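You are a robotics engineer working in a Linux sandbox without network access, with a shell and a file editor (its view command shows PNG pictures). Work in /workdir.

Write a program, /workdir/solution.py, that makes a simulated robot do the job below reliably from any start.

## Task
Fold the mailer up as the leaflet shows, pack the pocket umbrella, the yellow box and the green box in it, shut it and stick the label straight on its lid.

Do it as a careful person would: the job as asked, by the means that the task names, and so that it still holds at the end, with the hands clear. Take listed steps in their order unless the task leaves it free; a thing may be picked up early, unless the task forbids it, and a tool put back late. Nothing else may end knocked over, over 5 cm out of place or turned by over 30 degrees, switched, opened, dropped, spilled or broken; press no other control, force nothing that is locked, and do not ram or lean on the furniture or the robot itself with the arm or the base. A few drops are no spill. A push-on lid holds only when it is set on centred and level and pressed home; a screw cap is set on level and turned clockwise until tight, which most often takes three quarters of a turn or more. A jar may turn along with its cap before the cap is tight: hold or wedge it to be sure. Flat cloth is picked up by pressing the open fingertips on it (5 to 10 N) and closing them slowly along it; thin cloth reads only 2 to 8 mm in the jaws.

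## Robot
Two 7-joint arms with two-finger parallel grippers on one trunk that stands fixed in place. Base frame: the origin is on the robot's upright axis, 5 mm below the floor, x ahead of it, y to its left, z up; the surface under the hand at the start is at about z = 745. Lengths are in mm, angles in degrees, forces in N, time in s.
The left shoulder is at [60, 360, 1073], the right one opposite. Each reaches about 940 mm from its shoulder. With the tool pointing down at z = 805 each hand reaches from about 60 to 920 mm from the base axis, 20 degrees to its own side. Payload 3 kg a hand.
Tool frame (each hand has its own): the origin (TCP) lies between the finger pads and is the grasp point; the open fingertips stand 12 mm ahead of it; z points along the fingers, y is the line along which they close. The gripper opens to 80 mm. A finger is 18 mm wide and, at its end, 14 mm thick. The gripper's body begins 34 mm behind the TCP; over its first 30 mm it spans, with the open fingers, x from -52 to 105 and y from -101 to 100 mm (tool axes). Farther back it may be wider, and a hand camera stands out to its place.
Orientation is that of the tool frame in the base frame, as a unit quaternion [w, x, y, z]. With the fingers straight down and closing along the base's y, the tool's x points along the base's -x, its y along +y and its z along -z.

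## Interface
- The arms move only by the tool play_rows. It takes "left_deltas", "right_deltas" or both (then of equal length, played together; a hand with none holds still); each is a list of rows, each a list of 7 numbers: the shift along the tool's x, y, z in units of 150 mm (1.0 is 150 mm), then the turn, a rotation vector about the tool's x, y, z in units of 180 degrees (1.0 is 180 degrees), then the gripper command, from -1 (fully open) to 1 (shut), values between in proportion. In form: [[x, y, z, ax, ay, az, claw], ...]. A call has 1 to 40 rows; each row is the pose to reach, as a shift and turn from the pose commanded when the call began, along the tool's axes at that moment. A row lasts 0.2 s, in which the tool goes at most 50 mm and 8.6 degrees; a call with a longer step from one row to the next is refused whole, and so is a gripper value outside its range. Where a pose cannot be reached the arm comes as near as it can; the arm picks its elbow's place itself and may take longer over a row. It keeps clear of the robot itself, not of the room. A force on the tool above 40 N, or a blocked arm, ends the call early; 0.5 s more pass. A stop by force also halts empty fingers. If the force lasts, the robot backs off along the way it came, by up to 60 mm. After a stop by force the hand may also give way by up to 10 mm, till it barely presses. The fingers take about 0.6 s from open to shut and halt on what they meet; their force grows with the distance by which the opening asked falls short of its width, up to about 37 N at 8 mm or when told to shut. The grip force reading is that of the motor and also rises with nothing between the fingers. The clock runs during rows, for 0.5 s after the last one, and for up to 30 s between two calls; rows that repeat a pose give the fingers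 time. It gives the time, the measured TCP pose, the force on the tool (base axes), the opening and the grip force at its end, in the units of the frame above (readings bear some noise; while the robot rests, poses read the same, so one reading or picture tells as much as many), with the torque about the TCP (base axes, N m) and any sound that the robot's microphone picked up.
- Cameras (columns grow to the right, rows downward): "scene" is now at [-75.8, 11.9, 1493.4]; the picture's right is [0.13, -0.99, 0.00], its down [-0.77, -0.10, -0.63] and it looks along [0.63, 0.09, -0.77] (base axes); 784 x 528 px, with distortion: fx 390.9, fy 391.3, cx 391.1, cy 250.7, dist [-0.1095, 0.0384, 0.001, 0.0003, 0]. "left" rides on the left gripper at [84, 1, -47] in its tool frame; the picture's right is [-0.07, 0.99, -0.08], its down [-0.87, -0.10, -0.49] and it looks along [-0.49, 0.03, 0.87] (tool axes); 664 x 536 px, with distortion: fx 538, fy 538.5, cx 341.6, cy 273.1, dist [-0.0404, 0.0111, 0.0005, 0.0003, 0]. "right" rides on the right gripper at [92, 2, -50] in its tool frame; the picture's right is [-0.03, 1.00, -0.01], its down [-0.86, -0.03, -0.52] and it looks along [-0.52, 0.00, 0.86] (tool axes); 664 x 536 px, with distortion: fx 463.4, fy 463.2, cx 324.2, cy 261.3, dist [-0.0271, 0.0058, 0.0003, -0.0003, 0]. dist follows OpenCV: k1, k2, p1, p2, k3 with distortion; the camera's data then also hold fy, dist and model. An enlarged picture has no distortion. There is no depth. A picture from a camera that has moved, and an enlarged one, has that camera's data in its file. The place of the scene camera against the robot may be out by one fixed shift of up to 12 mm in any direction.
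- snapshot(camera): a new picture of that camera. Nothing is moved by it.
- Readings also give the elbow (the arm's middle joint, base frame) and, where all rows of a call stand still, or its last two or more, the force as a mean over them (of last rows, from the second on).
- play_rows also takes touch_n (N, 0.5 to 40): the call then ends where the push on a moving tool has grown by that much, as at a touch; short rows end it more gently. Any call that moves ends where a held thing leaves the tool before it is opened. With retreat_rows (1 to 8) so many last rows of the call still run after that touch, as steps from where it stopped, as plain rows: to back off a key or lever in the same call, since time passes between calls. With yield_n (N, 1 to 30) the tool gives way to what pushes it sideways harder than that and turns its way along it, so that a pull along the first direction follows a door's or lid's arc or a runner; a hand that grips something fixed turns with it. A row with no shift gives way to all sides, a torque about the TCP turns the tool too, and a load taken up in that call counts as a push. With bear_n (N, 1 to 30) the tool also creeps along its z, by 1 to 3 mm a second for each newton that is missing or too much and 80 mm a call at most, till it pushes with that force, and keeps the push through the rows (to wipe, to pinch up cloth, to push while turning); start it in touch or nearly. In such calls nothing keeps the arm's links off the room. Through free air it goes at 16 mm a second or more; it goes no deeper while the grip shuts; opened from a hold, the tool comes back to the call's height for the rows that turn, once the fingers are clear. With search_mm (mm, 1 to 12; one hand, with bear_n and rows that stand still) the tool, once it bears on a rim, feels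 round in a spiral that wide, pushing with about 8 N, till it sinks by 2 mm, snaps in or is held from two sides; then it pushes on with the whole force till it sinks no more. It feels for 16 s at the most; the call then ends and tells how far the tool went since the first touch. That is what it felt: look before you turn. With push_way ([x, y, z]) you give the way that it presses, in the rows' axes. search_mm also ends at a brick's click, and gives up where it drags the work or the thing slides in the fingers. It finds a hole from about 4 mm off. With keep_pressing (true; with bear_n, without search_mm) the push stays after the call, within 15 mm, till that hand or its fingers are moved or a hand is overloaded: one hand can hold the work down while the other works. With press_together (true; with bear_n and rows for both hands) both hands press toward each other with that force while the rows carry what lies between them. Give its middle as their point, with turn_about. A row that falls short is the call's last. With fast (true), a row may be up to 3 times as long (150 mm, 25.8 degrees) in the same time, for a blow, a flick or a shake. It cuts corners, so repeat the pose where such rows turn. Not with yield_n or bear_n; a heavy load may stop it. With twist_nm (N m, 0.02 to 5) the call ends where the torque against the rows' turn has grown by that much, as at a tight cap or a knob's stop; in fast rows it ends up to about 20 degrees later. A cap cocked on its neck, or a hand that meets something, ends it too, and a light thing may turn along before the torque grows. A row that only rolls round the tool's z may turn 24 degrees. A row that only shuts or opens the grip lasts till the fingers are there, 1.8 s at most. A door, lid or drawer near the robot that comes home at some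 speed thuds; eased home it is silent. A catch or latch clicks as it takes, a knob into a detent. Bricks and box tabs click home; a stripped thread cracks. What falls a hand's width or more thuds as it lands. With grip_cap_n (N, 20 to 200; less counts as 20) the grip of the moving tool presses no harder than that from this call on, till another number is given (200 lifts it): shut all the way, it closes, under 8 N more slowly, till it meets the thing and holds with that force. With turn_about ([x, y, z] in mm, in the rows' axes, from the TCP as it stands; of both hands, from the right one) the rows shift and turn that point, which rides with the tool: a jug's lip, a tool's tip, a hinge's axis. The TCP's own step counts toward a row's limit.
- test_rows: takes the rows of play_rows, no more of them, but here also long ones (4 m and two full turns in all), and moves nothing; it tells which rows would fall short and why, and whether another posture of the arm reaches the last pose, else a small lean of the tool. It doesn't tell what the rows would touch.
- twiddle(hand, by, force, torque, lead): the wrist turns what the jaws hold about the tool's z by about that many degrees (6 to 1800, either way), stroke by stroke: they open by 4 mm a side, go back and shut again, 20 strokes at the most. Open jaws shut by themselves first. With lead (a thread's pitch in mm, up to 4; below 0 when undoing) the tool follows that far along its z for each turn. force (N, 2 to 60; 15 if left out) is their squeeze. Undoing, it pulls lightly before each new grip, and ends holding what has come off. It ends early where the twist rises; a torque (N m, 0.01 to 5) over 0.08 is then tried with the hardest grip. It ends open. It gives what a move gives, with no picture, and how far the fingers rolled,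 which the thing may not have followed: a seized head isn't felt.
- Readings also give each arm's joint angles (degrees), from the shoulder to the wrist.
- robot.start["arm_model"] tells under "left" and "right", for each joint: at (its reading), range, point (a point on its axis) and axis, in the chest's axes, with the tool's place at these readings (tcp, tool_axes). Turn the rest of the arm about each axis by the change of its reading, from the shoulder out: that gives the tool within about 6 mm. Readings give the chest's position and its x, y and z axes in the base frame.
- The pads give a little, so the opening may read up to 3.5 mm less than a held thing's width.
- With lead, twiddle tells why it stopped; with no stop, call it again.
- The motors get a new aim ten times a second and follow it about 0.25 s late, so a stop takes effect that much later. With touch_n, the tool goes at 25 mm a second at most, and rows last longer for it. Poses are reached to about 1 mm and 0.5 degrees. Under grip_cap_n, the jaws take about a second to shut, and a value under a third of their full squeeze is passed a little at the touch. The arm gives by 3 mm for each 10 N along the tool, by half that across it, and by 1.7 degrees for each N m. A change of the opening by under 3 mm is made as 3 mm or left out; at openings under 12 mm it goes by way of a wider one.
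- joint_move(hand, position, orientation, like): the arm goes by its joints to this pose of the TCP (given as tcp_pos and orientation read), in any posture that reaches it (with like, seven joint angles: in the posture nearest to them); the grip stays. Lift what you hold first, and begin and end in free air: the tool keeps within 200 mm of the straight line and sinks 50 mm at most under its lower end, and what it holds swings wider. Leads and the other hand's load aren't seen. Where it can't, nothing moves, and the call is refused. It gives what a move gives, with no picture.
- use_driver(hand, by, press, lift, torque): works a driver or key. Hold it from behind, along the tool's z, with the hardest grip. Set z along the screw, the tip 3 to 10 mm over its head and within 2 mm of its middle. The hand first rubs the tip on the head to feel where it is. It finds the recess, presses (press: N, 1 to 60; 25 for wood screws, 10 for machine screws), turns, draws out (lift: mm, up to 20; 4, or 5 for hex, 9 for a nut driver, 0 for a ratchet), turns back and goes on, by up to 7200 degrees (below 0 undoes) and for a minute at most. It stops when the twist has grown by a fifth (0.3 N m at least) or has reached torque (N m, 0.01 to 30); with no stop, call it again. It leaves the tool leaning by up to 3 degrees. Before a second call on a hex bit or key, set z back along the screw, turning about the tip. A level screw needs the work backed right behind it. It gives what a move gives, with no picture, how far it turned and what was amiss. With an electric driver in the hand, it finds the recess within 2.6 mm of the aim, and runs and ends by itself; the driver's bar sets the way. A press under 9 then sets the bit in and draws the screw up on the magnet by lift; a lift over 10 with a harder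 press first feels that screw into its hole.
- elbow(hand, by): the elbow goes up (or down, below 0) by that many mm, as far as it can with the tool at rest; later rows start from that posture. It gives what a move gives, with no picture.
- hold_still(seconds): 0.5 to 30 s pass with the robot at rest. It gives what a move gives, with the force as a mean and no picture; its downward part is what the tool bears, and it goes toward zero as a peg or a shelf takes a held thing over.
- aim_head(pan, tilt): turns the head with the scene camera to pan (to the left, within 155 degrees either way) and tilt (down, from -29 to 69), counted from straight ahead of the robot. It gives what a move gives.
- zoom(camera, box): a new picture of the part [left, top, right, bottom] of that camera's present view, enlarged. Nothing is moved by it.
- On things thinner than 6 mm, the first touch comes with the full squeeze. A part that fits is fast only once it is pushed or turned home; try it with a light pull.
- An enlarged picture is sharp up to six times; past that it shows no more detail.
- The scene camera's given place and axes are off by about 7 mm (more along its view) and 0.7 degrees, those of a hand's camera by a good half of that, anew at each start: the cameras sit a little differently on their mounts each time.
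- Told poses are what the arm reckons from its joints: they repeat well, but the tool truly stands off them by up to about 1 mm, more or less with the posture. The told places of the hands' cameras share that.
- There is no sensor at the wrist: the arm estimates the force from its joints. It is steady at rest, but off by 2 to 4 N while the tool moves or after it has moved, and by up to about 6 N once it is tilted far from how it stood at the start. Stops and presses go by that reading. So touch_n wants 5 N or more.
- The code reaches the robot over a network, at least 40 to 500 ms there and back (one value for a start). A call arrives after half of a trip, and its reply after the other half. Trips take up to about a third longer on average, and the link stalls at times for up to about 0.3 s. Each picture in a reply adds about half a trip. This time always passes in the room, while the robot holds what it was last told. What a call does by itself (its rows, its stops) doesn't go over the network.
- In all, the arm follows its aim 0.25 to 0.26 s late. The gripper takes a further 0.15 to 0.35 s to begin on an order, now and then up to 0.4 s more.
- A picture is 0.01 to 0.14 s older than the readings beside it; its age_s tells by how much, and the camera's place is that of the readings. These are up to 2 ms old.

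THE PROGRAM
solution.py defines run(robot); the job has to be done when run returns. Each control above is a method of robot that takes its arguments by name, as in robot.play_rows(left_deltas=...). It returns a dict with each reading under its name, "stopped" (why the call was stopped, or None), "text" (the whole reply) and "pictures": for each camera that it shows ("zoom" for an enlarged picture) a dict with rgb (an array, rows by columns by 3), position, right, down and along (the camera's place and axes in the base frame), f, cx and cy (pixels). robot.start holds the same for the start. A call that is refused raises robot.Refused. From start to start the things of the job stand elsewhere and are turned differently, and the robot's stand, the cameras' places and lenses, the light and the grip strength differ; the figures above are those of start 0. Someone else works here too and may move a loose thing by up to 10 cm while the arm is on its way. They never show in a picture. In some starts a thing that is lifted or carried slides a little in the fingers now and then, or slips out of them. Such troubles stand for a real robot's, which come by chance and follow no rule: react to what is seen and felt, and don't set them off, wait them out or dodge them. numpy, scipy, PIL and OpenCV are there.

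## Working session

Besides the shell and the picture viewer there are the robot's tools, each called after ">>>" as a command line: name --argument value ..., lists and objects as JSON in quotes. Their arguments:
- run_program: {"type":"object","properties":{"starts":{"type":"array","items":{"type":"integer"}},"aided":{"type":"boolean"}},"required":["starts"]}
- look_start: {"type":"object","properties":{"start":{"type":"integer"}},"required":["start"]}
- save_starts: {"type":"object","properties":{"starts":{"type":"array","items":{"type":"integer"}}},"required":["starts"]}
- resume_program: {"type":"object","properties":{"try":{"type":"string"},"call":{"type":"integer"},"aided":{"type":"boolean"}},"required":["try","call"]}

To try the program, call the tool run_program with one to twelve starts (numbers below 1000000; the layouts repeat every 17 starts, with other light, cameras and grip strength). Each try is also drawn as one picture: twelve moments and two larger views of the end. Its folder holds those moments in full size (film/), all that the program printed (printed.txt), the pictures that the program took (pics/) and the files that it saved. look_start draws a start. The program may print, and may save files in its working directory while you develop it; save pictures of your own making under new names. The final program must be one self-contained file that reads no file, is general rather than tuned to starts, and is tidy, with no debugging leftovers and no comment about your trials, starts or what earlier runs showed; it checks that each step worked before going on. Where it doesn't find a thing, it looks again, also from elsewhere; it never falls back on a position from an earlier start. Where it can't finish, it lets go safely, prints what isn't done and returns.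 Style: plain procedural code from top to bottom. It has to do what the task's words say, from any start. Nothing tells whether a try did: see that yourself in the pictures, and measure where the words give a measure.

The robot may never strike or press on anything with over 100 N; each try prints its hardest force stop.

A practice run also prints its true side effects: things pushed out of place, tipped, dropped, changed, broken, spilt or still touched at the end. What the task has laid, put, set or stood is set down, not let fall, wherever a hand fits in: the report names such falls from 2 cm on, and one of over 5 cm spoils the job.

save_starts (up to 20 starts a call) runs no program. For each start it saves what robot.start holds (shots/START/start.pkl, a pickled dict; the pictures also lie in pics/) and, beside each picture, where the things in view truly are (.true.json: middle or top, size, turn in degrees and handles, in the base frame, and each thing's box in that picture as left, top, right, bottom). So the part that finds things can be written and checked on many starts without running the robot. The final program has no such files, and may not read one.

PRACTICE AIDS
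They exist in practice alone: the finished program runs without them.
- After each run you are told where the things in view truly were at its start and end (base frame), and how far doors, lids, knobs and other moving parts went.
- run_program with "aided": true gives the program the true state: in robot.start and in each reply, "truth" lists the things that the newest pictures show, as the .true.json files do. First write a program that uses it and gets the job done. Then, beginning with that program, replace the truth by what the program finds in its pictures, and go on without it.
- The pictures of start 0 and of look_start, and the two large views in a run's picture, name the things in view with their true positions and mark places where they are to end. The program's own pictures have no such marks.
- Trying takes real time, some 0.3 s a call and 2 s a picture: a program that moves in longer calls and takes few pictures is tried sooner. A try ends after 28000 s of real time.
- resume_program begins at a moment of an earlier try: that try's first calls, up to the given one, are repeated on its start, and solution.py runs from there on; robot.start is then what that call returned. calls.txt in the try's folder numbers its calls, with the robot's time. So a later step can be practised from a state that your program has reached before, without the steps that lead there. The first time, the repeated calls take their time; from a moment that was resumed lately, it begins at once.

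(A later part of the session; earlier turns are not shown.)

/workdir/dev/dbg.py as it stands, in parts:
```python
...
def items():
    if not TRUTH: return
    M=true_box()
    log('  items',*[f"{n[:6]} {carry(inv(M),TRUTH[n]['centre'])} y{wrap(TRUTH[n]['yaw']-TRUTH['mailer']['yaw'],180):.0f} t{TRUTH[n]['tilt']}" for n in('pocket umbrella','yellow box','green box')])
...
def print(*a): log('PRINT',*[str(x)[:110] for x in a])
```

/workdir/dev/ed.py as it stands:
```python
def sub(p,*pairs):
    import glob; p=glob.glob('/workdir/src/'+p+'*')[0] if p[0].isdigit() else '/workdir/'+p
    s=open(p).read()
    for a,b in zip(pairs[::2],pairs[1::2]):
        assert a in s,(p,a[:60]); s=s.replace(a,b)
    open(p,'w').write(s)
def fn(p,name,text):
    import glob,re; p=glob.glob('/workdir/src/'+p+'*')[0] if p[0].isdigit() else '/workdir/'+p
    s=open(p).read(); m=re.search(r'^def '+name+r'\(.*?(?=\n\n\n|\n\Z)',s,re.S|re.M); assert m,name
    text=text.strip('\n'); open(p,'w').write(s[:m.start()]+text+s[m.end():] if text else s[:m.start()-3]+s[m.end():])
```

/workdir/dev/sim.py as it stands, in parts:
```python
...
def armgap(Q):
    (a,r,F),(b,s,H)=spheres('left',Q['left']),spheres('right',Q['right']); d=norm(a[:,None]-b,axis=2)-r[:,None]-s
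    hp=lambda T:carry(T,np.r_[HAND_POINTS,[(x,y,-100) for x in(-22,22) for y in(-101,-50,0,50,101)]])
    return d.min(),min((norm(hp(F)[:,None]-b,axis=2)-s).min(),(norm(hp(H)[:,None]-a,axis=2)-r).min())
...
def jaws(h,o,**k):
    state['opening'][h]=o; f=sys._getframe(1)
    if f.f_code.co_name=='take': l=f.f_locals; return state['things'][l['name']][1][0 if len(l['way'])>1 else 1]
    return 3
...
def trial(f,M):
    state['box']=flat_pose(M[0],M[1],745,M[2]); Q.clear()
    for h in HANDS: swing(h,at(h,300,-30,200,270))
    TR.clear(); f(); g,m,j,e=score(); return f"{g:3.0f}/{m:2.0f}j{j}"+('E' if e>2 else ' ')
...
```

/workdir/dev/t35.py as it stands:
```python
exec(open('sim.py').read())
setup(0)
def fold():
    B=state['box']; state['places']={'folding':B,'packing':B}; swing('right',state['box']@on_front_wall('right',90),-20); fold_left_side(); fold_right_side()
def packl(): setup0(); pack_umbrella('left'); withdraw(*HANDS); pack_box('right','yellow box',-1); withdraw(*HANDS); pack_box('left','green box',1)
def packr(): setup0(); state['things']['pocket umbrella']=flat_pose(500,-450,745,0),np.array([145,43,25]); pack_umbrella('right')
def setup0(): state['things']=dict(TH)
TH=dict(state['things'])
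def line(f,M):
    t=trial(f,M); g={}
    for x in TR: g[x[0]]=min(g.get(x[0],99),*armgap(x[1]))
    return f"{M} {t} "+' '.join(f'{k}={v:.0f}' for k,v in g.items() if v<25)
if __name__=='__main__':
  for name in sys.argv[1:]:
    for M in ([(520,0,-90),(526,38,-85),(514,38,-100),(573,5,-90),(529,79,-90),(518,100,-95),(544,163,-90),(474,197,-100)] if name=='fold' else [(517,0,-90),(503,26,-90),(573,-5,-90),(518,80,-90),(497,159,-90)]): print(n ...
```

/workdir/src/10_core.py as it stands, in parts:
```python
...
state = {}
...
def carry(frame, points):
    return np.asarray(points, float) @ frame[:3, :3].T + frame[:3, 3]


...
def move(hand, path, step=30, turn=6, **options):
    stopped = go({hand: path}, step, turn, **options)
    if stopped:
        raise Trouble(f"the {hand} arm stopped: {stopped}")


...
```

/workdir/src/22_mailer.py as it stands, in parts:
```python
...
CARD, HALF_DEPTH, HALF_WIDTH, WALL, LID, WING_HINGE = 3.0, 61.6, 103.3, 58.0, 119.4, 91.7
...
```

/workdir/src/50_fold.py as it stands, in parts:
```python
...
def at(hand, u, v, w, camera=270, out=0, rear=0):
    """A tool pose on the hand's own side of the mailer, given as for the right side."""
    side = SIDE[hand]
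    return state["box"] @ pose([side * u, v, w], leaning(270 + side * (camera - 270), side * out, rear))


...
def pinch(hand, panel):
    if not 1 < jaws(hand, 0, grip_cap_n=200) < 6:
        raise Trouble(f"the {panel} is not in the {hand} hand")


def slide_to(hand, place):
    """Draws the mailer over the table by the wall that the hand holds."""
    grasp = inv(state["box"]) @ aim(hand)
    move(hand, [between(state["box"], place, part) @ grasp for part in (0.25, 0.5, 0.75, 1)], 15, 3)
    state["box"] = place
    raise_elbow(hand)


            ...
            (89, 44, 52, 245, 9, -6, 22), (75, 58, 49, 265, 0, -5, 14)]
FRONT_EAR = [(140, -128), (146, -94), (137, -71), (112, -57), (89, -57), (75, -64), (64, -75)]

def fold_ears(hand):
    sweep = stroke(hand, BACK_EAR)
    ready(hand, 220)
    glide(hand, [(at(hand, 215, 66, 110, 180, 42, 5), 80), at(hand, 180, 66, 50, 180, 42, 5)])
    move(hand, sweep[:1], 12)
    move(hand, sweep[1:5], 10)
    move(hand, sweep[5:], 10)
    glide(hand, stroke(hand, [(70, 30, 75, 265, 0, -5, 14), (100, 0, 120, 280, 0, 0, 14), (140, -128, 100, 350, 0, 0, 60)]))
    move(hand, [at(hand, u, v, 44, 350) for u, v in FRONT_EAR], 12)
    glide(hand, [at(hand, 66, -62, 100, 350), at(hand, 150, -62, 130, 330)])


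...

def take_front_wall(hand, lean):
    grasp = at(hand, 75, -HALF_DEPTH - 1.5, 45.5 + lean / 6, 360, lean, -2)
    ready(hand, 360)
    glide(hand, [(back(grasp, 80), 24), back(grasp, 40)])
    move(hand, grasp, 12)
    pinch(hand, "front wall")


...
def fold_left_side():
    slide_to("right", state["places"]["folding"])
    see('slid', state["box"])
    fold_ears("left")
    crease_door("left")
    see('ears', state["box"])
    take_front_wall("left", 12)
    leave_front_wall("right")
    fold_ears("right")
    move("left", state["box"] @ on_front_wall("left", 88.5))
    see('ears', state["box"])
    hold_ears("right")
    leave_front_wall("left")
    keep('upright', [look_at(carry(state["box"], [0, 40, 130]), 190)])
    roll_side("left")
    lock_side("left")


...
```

```bash
cd /workdir/dev; python3 - <<'E'
exec(open('/workdir/dev/ed.py').read())
sub('50','FRONT_EAR = [(140, -128), (146, -94), (137, -71), (112, -57), (89, -57), (75, -64), (64, -75)]',
'FRONT_EAR = [(140, -128, 0), (146, -94, 0), (137, -71, 0), (113, -57, 4), (91, -57, 9), (77, -64, 12), (67, -75, 14)]',
'[at(hand, u, v, 44, 350) for u, v in FRONT_EAR]','[at(hand, u, v, 44, 350, lean) for u, v, lean in FRONT_EAR]',
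'at(hand, 66, -62, 100, 350)','at(hand, 76, -62, 100, 350, 14)',
'''    slide_to("right", state["places"]["folding"])
''','''    slide_to("right", state["places"]["folding"])
    jaws("right", 8)
    move("right", over_front_wall("right", 28))
    pinch("right", "front wall")
''','''def take_front_wall(hand, lean):
    grasp = at(hand, 75, -HALF_DEPTH - 1.5, 45.5 + lean / 6, 360, lean, -2)
''','''def over_front_wall(hand, lean):
    return at(hand, 75, -HALF_DEPTH - 1.5, 45.5 + lean / 6, 360, lean, -2)


def take_front_wall(hand, lean):
    grasp = over_front_wall(hand, lean)
''')
E
python3 t35.py fold; python3 - <<'E'
import os; os.chdir('/workdir/dev'); __name__='x'
exec(open('t35.py').read())
for M in((518,100,-95),(474,197,-100)):
  trial(fold,M)
  for t in TR:
    if min(armgap(t[1]))<18: print(t[0],*[(x.astype(int),carry(inv(t[3]),G.fk(h,x)[0][:3,3]).astype(int)) for h,x in t[1].items()][0],carry(inv(t[3]),G.fk('right',t[1]['right'])[0][:3,3]).astype(int),np.round(armgap(t[1])))
E
```

```text
fold (520, 0, -90)   3/17j4  fold_earsR=3
fold (526, 38, -85)   5/14j4  fold_earsR=5
fold (514, 38, -100) -17/13j4  fold_earsR=-17
fold (573, 5, -90)  15/25j4  fold_earsR=15
fold (529, 79, -90) -16/12j4  fold_earsR=-16
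fold (518, 100, -95) -25/11j4  fold_earsR=-25
fold (544, 163, -90) -25/11j4  fold_earsR=-25
fold (474, 197, -100) -12/ 2j4  fold_earsR=-12 fold_left_sideL=12 roll_sideL=15 lock_sideL=20
fold_earsR [  11   18   14  148   36   10 -106] [-75 -63  47] [102  28  52] [ 14. 100.]
fold_earsR [  11   18   14  148   36   10 -106] [-75 -63  47] [97 33 52] [ 9. 99.]
fold_earsR [  11   18   14  148   36   10 -106] [-75 -63  47] [93 38 52] [  4. 100.]
fold_earsR [  11   18   14  148   36   10 -106] [-75 -63  47] [88 43 52] [  0. 103.]
fold_earsR [  11   18   14  148   36   10 -106] [-75 -63  47] [84 48 51] [ -2. 104.]
fold_earsR [  11   18   14  148   36   10 -106] [-75 -63  47] [79 53 50] [-5. 93.]
fold_earsR [  11   18   14  148   36   10 -106] [-75 -63  47] [74 57 49] [-8. 83.]
fold_earsR [  11   18   14  148   36   10 -106] [-75 -63  47] [72 43 62] [-19.  69.]
fold_earsR [  11   18   14  148   36   10 -106] [-75 -63  47] [70 29 75] [-25.  56.]
fold_earsR [  11   18   14  148   36   10 -106] [-75 -63  47] [80 19 90] [-14.  56.]
fold_earsR [  11   18   14  148   36   10 -106] [-75 -63  47] [ 90   9 105] [ 1. 59.]
fold_earsR [  11   18   14  148   36   10 -106] [-75 -63  47] [100   0 119] [16. 58.]
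fold_earsR [   3   12   12  156   48   12 -132] [-74 -63  47] [113  15  52] [14. 95.]
fold_earsR [   3   12   12  156   48   12 -132] [-74 -63  47] [110  19  52] [14. 95.]
fold_earsR [   3   12   12  156   48   12 -132] [-74 -63  47] [93 38 52] [ 17. 100.]
fold_earsR [   3   12   12  156   48   12 -132] [-74 -63  47] [88 43 52] [ 13. 103.]
fold_earsR [   3   12   12  156   48   12 -132] [-74 -63  47] [84 48 51] [  5. 104.]
fold_earsR [   3   12   12  156   48   12 -132] [-74 -63  47] [79 53 50] [-2. 93.]
fold_earsR [   3   12   12  156   48   12 -132] [-74 -63  47] [75 57 49] [-10.  83.]
fold_earsR [   3   12   12  156   48   12 -132] [-74 -63  47] [72 43 62] [-12.  69.]
fold_earsR [   3   12   12  156   48   12 -132] [-74 -63  47] [70 29 75] [-9. 56.]
fold_earsR [   3   12   12  156   48   12 -132] [-74 -63  47] [80 19 90] [ 3. 56.]
fold_earsR [   3   12   12  156   48   12 -132] [-74 -63  47] [104 -14 117] [27. 12.]
fold_earsR [   3   12   12  156   48   12 -132] [-74 -63  47] [108 -28 115] [24. 17.]
fold_earsR [   3   12   12  156   48   12 -132] [-74 -63  47] [113 -42 113] [23. 15.]
fold_left_sideL [  26   12   -9  159   16    6 -100] [-74 -62  45] [150 -62 130] [54. 12.]
roll_sideL [ 17  17  -4 149  21  13 -17] [-86 -15  38] [121 -61  15] [16. 68.]
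roll_sideL [ 29  19 -15 150   9  11  -4] [-87 -15  35] [121 -61  15] [15. 58.]
```

```bash
cd /workdir; ls; wc -l src/*.py
```

```text
__pycache__
dev
pics
runs
shots
solution.py
src
start0
  240 src/10_core.py
  118 src/20_camera.py
  140 src/22_mailer.py
  157 src/24_things.py
  103 src/30_survey.py
  111 src/35_room.py
  176 src/40_start.py
  238 src/50_fold.py
   71 src/60_pack.py
  134 src/70_shut.py
   94 src/80_label.py
   29 src/90_job.py
 1611 total
```

```bash
cd /workdir; cat src/10_core.py src/50_fold.py
```

```text
import re

import cv2
import numpy as np
from numpy.linalg import inv, norm
from scipy.ndimage import gaussian_filter1d
from scipy.optimize import least_squares
from scipy.spatial.transform import Rotation

X, Y, Z = np.eye(3)
HANDS = ("left", "right")
SIDE = {"left": -1, "right": 1}
OTHER = {"left": "right", "right": "left"}
SHOULDER = {"left": np.array([60, 360, 1073]), "right": np.array([60, -360, 1073])}

state = {}


class Trouble(Exception):
    """A step did not work."""


# ---------------------------------------------------------------- poses

def sin(degrees):
    return np.sin(np.radians(degrees))


def cos(degrees):
    return np.cos(np.radians(degrees))


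def wrap(degrees, period=360):
    return (degrees + period / 2) % period - period / 2


def unit(vector):
    return np.asarray(vector, float) / norm(vector)


def heading(vector):
    return np.degrees(np.arctan2(vector[1], vector[0]))


def rot(axis, degrees):
    return Rotation.from_rotvec(unit(axis) * np.radians(degrees)).as_matrix()


def axes(z, x):
    """The rotation with this z axis and the x axis nearest to x."""
    z = unit(z)
    x = unit(x - z * np.dot(x, z))
    return np.column_stack([x, np.cross(z, x), z])


def pose(position, rotation=np.eye(3)):
    result = np.eye(4)
    result[:3, :3], result[:3, 3] = rotation, position
    return result


def about(point, axis, degrees):
    """The motion that turns about a line."""
    turn = rot(axis, degrees)
    return pose(point - turn @ point, turn)


def carry(frame, points):
    return np.asarray(points, float) @ frame[:3, :3].T + frame[:3, 3]


def up(frame, height):
    return pose([0, 0, height]) @ frame


def back(frame, distance):
    """A tool pose drawn back along its fingers."""
    return frame @ pose([0, 0, -distance])


def tip(rotation, place, y=0, x=0, z=12):
    """The tool pose that puts the tool's point (x, y, z) at a place."""
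    return pose(place - rotation @ [x, y, z], rotation)


def between(first, second, part):
    turn = Rotation.from_matrix(first[:3, :3].T @ second[:3, :3]).as_rotvec()
    return pose(first[:3, 3] * (1 - part) + second[:3, 3] * part,
                first[:3, :3] @ Rotation.from_rotvec(turn * part).as_matrix())


def gap(first, second):
    """Distance and angle between two poses."""
    turn = Rotation.from_matrix(first[:3, :3].T @ second[:3, :3])
    return np.array([norm(first[:3, 3] - second[:3, 3]), np.degrees(turn.magnitude())])


# ---------------------------------------------------------------- moving the arms

def reading(hand, name):
    return np.array(state["readings"][f"{hand}_{name}"], float)


def measured(hand):
    w, x, y, z = reading(hand, "orientation")
    return pose(reading(hand, "tcp_pos"), Rotation.from_quat([x, y, z, w]).as_matrix())


def aim(hand):
    """The pose that the hand was last told."""
    return state["aim"][hand]


def begin(robot):
    state.update(robot=robot, clicks=0, readings=robot.hold_still(seconds=0.5), table=pose(745 * Z), things={},
                 mount={camera: np.eye(4) for camera in ("scene", *HANDS)})
    state["aim"] = {hand: measured(hand) for hand in HANDS}
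    state["opening"] = {hand: float(reading(hand, "grip_width")) for hand in HANDS}


def spread_rows(paths, step, turn):
    """Cuts the hands' waypoints into rows of (pose, opening) that keep in step."""
    rows = {hand: [(aim(hand), state["opening"][hand])] for hand in paths}
    for index in range(max(map(len, paths.values()))):
        legs = {}
        for hand, path in paths.items():
            goal = path[min(index, len(path) - 1)]
            legs[hand] = rows[hand][-1] + (goal if isinstance(goal, tuple) else (goal, rows[hand][-1][1]))
        count = int(max(max(gap(leg[0], leg[2]) / [step, turn]) for leg in legs.values()) * 0.999) + 1
        for hand, (start, was, goal, opening) in legs.items():
            rows[hand] += [(between(start, goal, part), was + (opening - was) * part)
                           for part in np.arange(1, count + 1) / count]
    return {hand: found[1:] + found[-1:] for hand, found in rows.items()}


def go(paths, step=30, turn=6, **options):
    """Moves hands through waypoints: poses or (pose, opening). Returns why it stopped, or None."""
    rows = spread_rows({hand: path if isinstance(path, list) else [path] for hand, path in paths.items()}, step, turn)
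    while any(rows.values()):
        deltas = {}
        for hand in rows:
            moves = [(inv(aim(hand)) @ goal, opening) for goal, opening in rows[hand][:40]]
            deltas[hand + "_deltas"] = [
                np.r_[move[:3, 3] / 150, Rotation.from_matrix(move[:3, :3]).as_rotvec() / np.pi,
                      np.clip(1 - opening / 40, -1, 1)].tolist() for move, opening in moves]
        reply = state["readings"] = state["robot"].play_rows(**deltas, **options)
        state["clicks"] += reply["text"].count("click")
        stop_row = re.search(r"row (\d+)", reply["stopped"] or "")
        played = int(stop_row[1]) if stop_row else 40
        for hand in rows:
            state["aim"][hand], state["opening"][hand] = rows[hand][:played][-1]
            rows[hand] = rows[hand][played:]
        if reply["stopped"]:
            state["aim"] = {hand: measured(hand) for hand in HANDS}
            # Card that slides out from between open fingers ends a call as well, and does no harm.
            if "held thing left" not in reply["stopped"] or not all(state["opening"][hand] for hand in rows):
                return reply["stopped"]
        elif "out of reach" in reply["text"]:
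            short = [hand for hand in rows if any(gap(aim(hand), measured(hand)) > [6, 4])]
            state["aim"].update({hand: measured(hand) for hand in short})
            if short:
                return "out of reach"
    return None


def jaws(hand, opening, **options):
    go({hand: (aim(hand), opening)}, **options)
    return float(reading(hand, "grip_width"))


def twist(hand, tool):
    """How far a hand is turned about its fingers from the middle of its range."""
    return wrap(heading(tool[:3, 0]) - heading(tool[:3, 3] - SHOULDER[hand]) - 180 - 45 * SIDE[hand])


def swing(hand, goal, swivel=0):
    """Takes the arm by its joints to a pose, with its elbow up and its forearm turned by about a swivel."""
    like = [SIDE[hand] * heading(goal[:3, 3] - SHOULDER[hand]), 0, 0, 140, swivel, 40, -45 - swivel - SIDE[hand] * twist(hand, goal)]
    x, y, z, w = Rotation.from_matrix(goal[:3, :3]).as_quat().tolist()
    state["readings"] = state["robot"].joint_move(
        hand=hand, position=goal[:3, 3].tolist(), orientation=[w, x, y, z], like=[float(angle) for angle in like])
    state["aim"][hand] = measured(hand)


def raise_elbow(hand):
    state["readings"] = state["robot"].elbow(hand=hand, by=150)


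def bear(hand, force):
    """Presses straight down with this force."""
    for attempt in range(4):
        error = reading(hand, "wrist_force") - [0, 0, force]
        if attempt and max(abs(error)) < 3:
            break
        go({hand: pose(np.clip(error * [0.25, 0.25, 0.3], -6, 6)) @ aim(hand)}, step=2)


def settle(hand):
    """A free hand stands where it was told to."""
    state["aim"][hand] = measured(hand)


def move(hand, path, step=30, turn=6, **options):
    stopped = go({hand: path}, step, turn, **options)
    if stopped:
        raise Trouble(f"the {hand} arm stopped: {stopped}")


def both(paths, step=20, turn=6):
    stopped = go(paths, step, turn)
    if stopped:
        raise Trouble(f"the arms stopped: {stopped}")


def glide(hand, path, step=40):
    """Moves through free air."""
    move(hand, path, step, 8)
    goal = aim(hand)
    if any(gap(goal, measured(hand)) > [2, 1]):
        state["readings"] = state["robot"].hold_still(seconds=0.5)
        settle(hand)
        move(hand, goal)


def leaning(camera, along_x=0, along_y=0):
    """Fingers down, the hand camera toward a heading, the wrist leant toward x and y."""
    lean = np.hypot(along_x, along_y)
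    upright = axes(-Z, [cos(camera), sin(camera), 0])
    return rot([-along_y, along_x, 0], lean) @ upright if lean else upright


def wrist(tool):
    return back(tool, 207)[:3, 3]


def above(hand, tool, height):
    """A pose higher up; close to the shoulder it leans outward, to stay in reach."""
    outward = (wrist(tool) - SHOULDER[hand]) * [1, 1, 0]
    lean = np.clip((380 - norm(outward)) / 3.5, 0, min(30, height / 3))
    return pose(tool[:3, 3] + height * Z, rot(np.cross(Z, outward), lean) @ tool[:3, :3])


# ---------------------------------------------------------------- folding the tray

def at(hand, u, v, w, camera=270, out=0, rear=0):
    """A tool pose on the hand's own side of the mailer, given as for the right side."""
    side = SIDE[hand]
    return state["box"] @ pose([side * u, v, w], leaning(270 + side * (camera - 270), side * out, rear))


def ready(hand, camera):
    """Brings a hand beside the mailer, its arm in a known posture."""
    swing(hand, at(hand, 250, -30, 160, camera))


def stroke(hand, keys):
    """Waypoints from rows of u, v, w, camera, out, rear, opening."""
    return [(at(hand, *key[:6]), key[6]) for key in keys]


def rolled(angle):
    """The bottom panel turned up about the back crease."""
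    return about([0, HALF_DEPTH, 1.5], -X, angle)


def on_front_wall(hand, front, roll=0):
    """The pinch on the front wall, in the mailer's frame."""
    side = SIDE[hand]
    return (rolled(roll) @ about([0, -HALF_DEPTH, 1.5], -X, front)
            @ pose([side * 75, -HALF_DEPTH - 44, 1.5], axes(Y, side * X)))


def under_edge(roll, steep, depth, opening):
    """The right hand's lower finger as a ramp, reaching by a depth under the blank's front edge."""
    edge = carry(rolled(roll), [75, -119, 0])
    return state["box"] @ tip(rot(-X, steep) @ axes(Y, X), edge, opening / 2, 0, 12 - depth), opening


def raise_walls():
    """Lifts the blank by its front edge and rolls it over the back crease, then turns the front wall up."""
    box = state["box"]
    under = [under_edge(*key) for key in [(0, 74, 14, 80), (2, 70, 15, 80), (5, 62, 16, 80), (10, 53, 18, 80), (15, 53, 18, 60)]
             + [(roll, min(36 + roll, 60), 18, 40) for roll in range(20, 56, 5)]]
    before = pose(-11 * box[:3, 1]) @ under[0][0]
    holding = [box @ tip(leaning(270, 0, 22), [-45, 102, w], 0, -8) for w in (120, 20, -2)]
    swing("right", up(before, 90), -90)
    glide("left", [(holding[0], 80), holding[1]])
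    move("left", holding[2], 4)
    bear("left", 14)
    glide("right", (up(before, 25), 80))
    move("right", [before] + under[:4], 5, 3)
    see('ramp', box)
    move("right", under[4:], 10)
    move("right", (box @ on_front_wall("right", 0, 60), 10), 6)
    pinch("right", "front wall")
    move("right", [box @ on_front_wall("right", 0, angle) for angle in (65, 70, 75)], 15)
    glide("left", [back(aim("left"), 50), at("left", 230, 120, 130, 270, 15, 20), at("left", 300, 60, 150, 240, 25)])
    near = box @ pose([0, -np.clip(box[0, 3] - 430, 0, 130), 3])
    move("right", [near @ pose((angle - 125) / 5 * Y) @ on_front_wall("right", 0, angle) for angle in range(80, 126, 5)], 15)
    move("right", [between(box, near, max(0, angle - 55) / 70) @ on_front_wall("right", max(0, 55 - angle), angle)
                   for angle in range(120, -1, -5)], 20)
    move("right", [box @ on_front_wall("right", angle) for angle in range(60, 91, 5)])


def pinch(hand, panel):
    if not 1 < jaws(hand, 0, grip_cap_n=200) < 6:
        raise Trouble(f"the {panel} is not in the {hand} hand")


def slide_to(hand, place):
    """Draws the mailer over the table by the wall that the hand holds."""
    grasp = inv(state["box"]) @ aim(hand)
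    move(hand, [between(state["box"], place, part) @ grasp for part in (0.25, 0.5, 0.75, 1)], 15, 3)
    state["box"] = place
    raise_elbow(hand)


BACK_EAR = [(150, 66, 26, 180, 42, 5, 80), (153, 56, 28, 180, 42, 5, 64), (154, 30, 41, 183, 39, 1, 59),
            (141, 14, 48, 187, 37, -4, 55), (119, 9, 52, 190, 34, -8, 50), (107, 23, 53, 218, 22, -7, 36),
            (89, 44, 52, 245, 9, -6, 22), (75, 58, 49, 265, 0, -5, 14)]
FRONT_EAR = [(140, -128, 0), (146, -94, 0), (137, -71, 0), (113, -57, 4), (91, -57, 9), (77, -64, 12), (67, -75, 14)]


def fold_ears(hand):
    sweep = stroke(hand, BACK_EAR)
    ready(hand, 220)
    glide(hand, [(at(hand, 215, 66, 110, 180, 42, 5), 80), at(hand, 180, 66, 50, 180, 42, 5)])
    move(hand, sweep[:1], 12)
    move(hand, sweep[1:5], 10)
    move(hand, sweep[5:], 10)
    glide(hand, stroke(hand, [(70, 30, 75, 265, 0, -5, 14), (100, 0, 120, 280, 0, 0, 14), (140, -128, 100, 350, 0, 0, 60)]))
    move(hand, [at(hand, u, v, 44, 350, lean) for u, v, lean in FRONT_EAR], 12)
    glide(hand, [at(hand, 76, -62, 100, 350, 14), at(hand, 150, -62, 130, 330)])


def tilt_up(holder, angle):
    """The holder's motion that tips the mailer up about the bottom edge on its own side."""
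    side = SIDE[holder]
    return state["box"] @ about([side * HALF_WIDTH, 0, 0], side * Y, angle) @ inv(state["box"])


def outer_finger(hand, u, w, lean, opening):
    """The waypoint that puts the front edge of the outer finger's pad at (u, w)."""
    half = opening / 2
    return at(hand, u - half * cos(lean) + 12 * sin(lean), -15, w + half * sin(lean) + 12 * cos(lean), 270, lean), opening


def inner_finger(hand, u, w, lean, opening, thickness=0):
    """The waypoint that puts a front edge of the inner finger at (u, w)."""
    span = opening + thickness
    return outer_finger(hand, u + span * cos(lean), w - span * sin(lean), lean, opening)


def on_door(angle, radius):
    return HALF_WIDTH + radius * cos(angle) + 1.5 * sin(angle), 1.5 + radius * sin(angle) - 1.5 * cos(angle)


def crease_door(hand):
    holder = OTHER[hand]
    level = aim(holder)
    ready(hand, 270)
    glide(hand, [outer_finger(hand, 255, 90, 45, 80), outer_finger(hand, 250, 60, 45, 80)])
    move(hand, outer_finger(hand, 250, 20, 45, 80), 10)
    move(holder, tilt_up(holder, 8) @ level, 10, 2)
    move(hand, outer_finger(hand, 208, 20, 45, 80), 10)
    move(holder, level, 10, 2)
    move(hand, [outer_finger(hand, *on_door(angle, 104), 45, 80) for angle in range(15, 81, 8)], 12)
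    glide(hand, [outer_finger(hand, *on_door(angle, radius), 45, 80) for angle, radius in ((60, 104), (40, 104), (15, 150))])


def over_front_wall(hand, lean):
    return at(hand, 75, -HALF_DEPTH - 1.5, 45.5 + lean / 6, 360, lean, -2)


def take_front_wall(hand, lean):
    grasp = over_front_wall(hand, lean)
    ready(hand, 360)
    glide(hand, [(back(grasp, 80), 24), back(grasp, 40)])
    move(hand, grasp, 12)
    pinch(hand, "front wall")


def leave_front_wall(hand):
    go({hand: measured(hand)})
    jaws(hand, 24)
    glide(hand, [back(aim(hand), 70), at(hand, 230, -50, 140, 330, 20)])


def hold_ears(hand):
    """Drags the back ear forward with the palm till it lies on both ears, which keeps the two walls up."""
    press = [back(at(hand, u, v, w, 375, -0.26 * lean, 0.97 * lean), -34) for u, v, w, lean in
             ((124, -2, 77, 0), (124, -2, 65, 1.5), (124, -19, 61.5, 1.5), (124, -30, 58, 1.5),
              (123, -40, 55, 1.7), (122, -52, 53.5, 1.8), (122, -60, 53.5, 1.8), (121, -60, 49.5, 2.5))]
    ready(hand, 360)
    glide(hand, [(up(press[0], 70), 0), press[0]], 15)
    move(hand, press, 4)
    see('straddle', state["box"])


def on_top(angle, radius):
    return HALF_WIDTH - radius * sin(angle) + 1.5 * cos(angle), 1.5 + WALL + radius * cos(angle) + 1.5 * sin(angle)


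def roll_side(hand):
    """Raises the outer wall and rolls the inner wall over the ears, between the open fingers."""
    box = state["box"]
    ready(hand, 270)
    glide(hand, [inner_finger(hand, 230, w, 30, 16, 12) for w in (130, 65)])
    move(hand, [inner_finger(hand, 230, 32, 30, 16, 12)]
         + [inner_finger(hand, *on_door(angle, np.interp(angle, [40, 80], [112, 82])), np.clip(angle, 30, 45), min(angle, 46), 12)
            for angle in (16, *range(30, 91, 10))], 10)
    move(hand, [inner_finger(hand, *on_top(angle, 25), 45, 46, 12) for angle in (15, 30, 45)]
         + [inner_finger(hand, *on_top(angle, 18), 45, 46) for angle in (60, 72)], 4)
    see('roll', box)
    move(hand, [inner_finger(hand, 71, 68, 40, 46), inner_finger(hand, 60, 52, 25, 52), inner_finger(hand, 60, 34, 10, 48),
                inner_finger(hand, 68, 22, -3, 40)], 5, 3)
    see('roll', box)
    move(hand, [inner_finger(hand, 80, 23, 1, 27), inner_finger(hand, 85, 23, 2, 27)], 3, 2)
    see('roll', box)


def lock_side(hand):
    """Squeezes the rolled wall, and presses it down with the palm, till its tabs click."""
    clicks = state["clicks"]
    for attempt in range(2):
        jaws(hand, 0, grip_cap_n=20)
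        see('shut', state["box"])
        for lean in (5, -3, 6, -4, 7, -4):
            if reading(hand, "grip_width") < 11:
                break
            go({hand: at(hand, 99.5, -15, 33, 270, lean)}, 2, 2)
            see('rock', state["box"])
        go({hand: [at(hand, 99.5, -15, 30), at(hand, 99.5, -15, 19)]}, 2, 2)
        see('lock', state["box"])
        go({hand: at(hand, 99.5, -15, 28)}, 3)
        jaws(hand, 14)
        go({hand: at(hand, 99.5, -15, 17)}, 2)
        see('lock', state["box"])
        go({hand: at(hand, 99.5, -15, 30)}, 5)
        if state["clicks"] > clicks:
            break
    else:
        raise Trouble("the tabs did not click")
    jaws(hand, 30)
    glide(hand, [at(hand, 99, -15, 100), at(hand, 200, -30, 150, 290, 20)])


def fold_left_side():
    slide_to("right", state["places"]["folding"])
    jaws("right", 8)
    move("right", over_front_wall("right", 28))
    pinch("right", "front wall")
    see('slid', state["box"])
    fold_ears("left")
    crease_door("left")
    see('ears', state["box"])
    take_front_wall("left", 12)
    leave_front_wall("right")
    fold_ears("right")
    move("left", state["box"] @ on_front_wall("left", 88.5))
    see('ears', state["box"])
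    hold_ears("right")
    leave_front_wall("left")
    keep('upright', [look_at(carry(state["box"], [0, 40, 130]), 190)])
    roll_side("left")
    lock_side("left")


def fold_right_side():
    glide("right", [up(aim("right"), 70), at("right", 200, -40, 140, 290, 20)])
    take_front_wall("left", 32)
    see('door')
    crease_door("right")
    see('door')
    roll_side("right")
    lock_side("right")
    slide_to("left", state["places"]["packing"])
    leave_front_wall("left")
```

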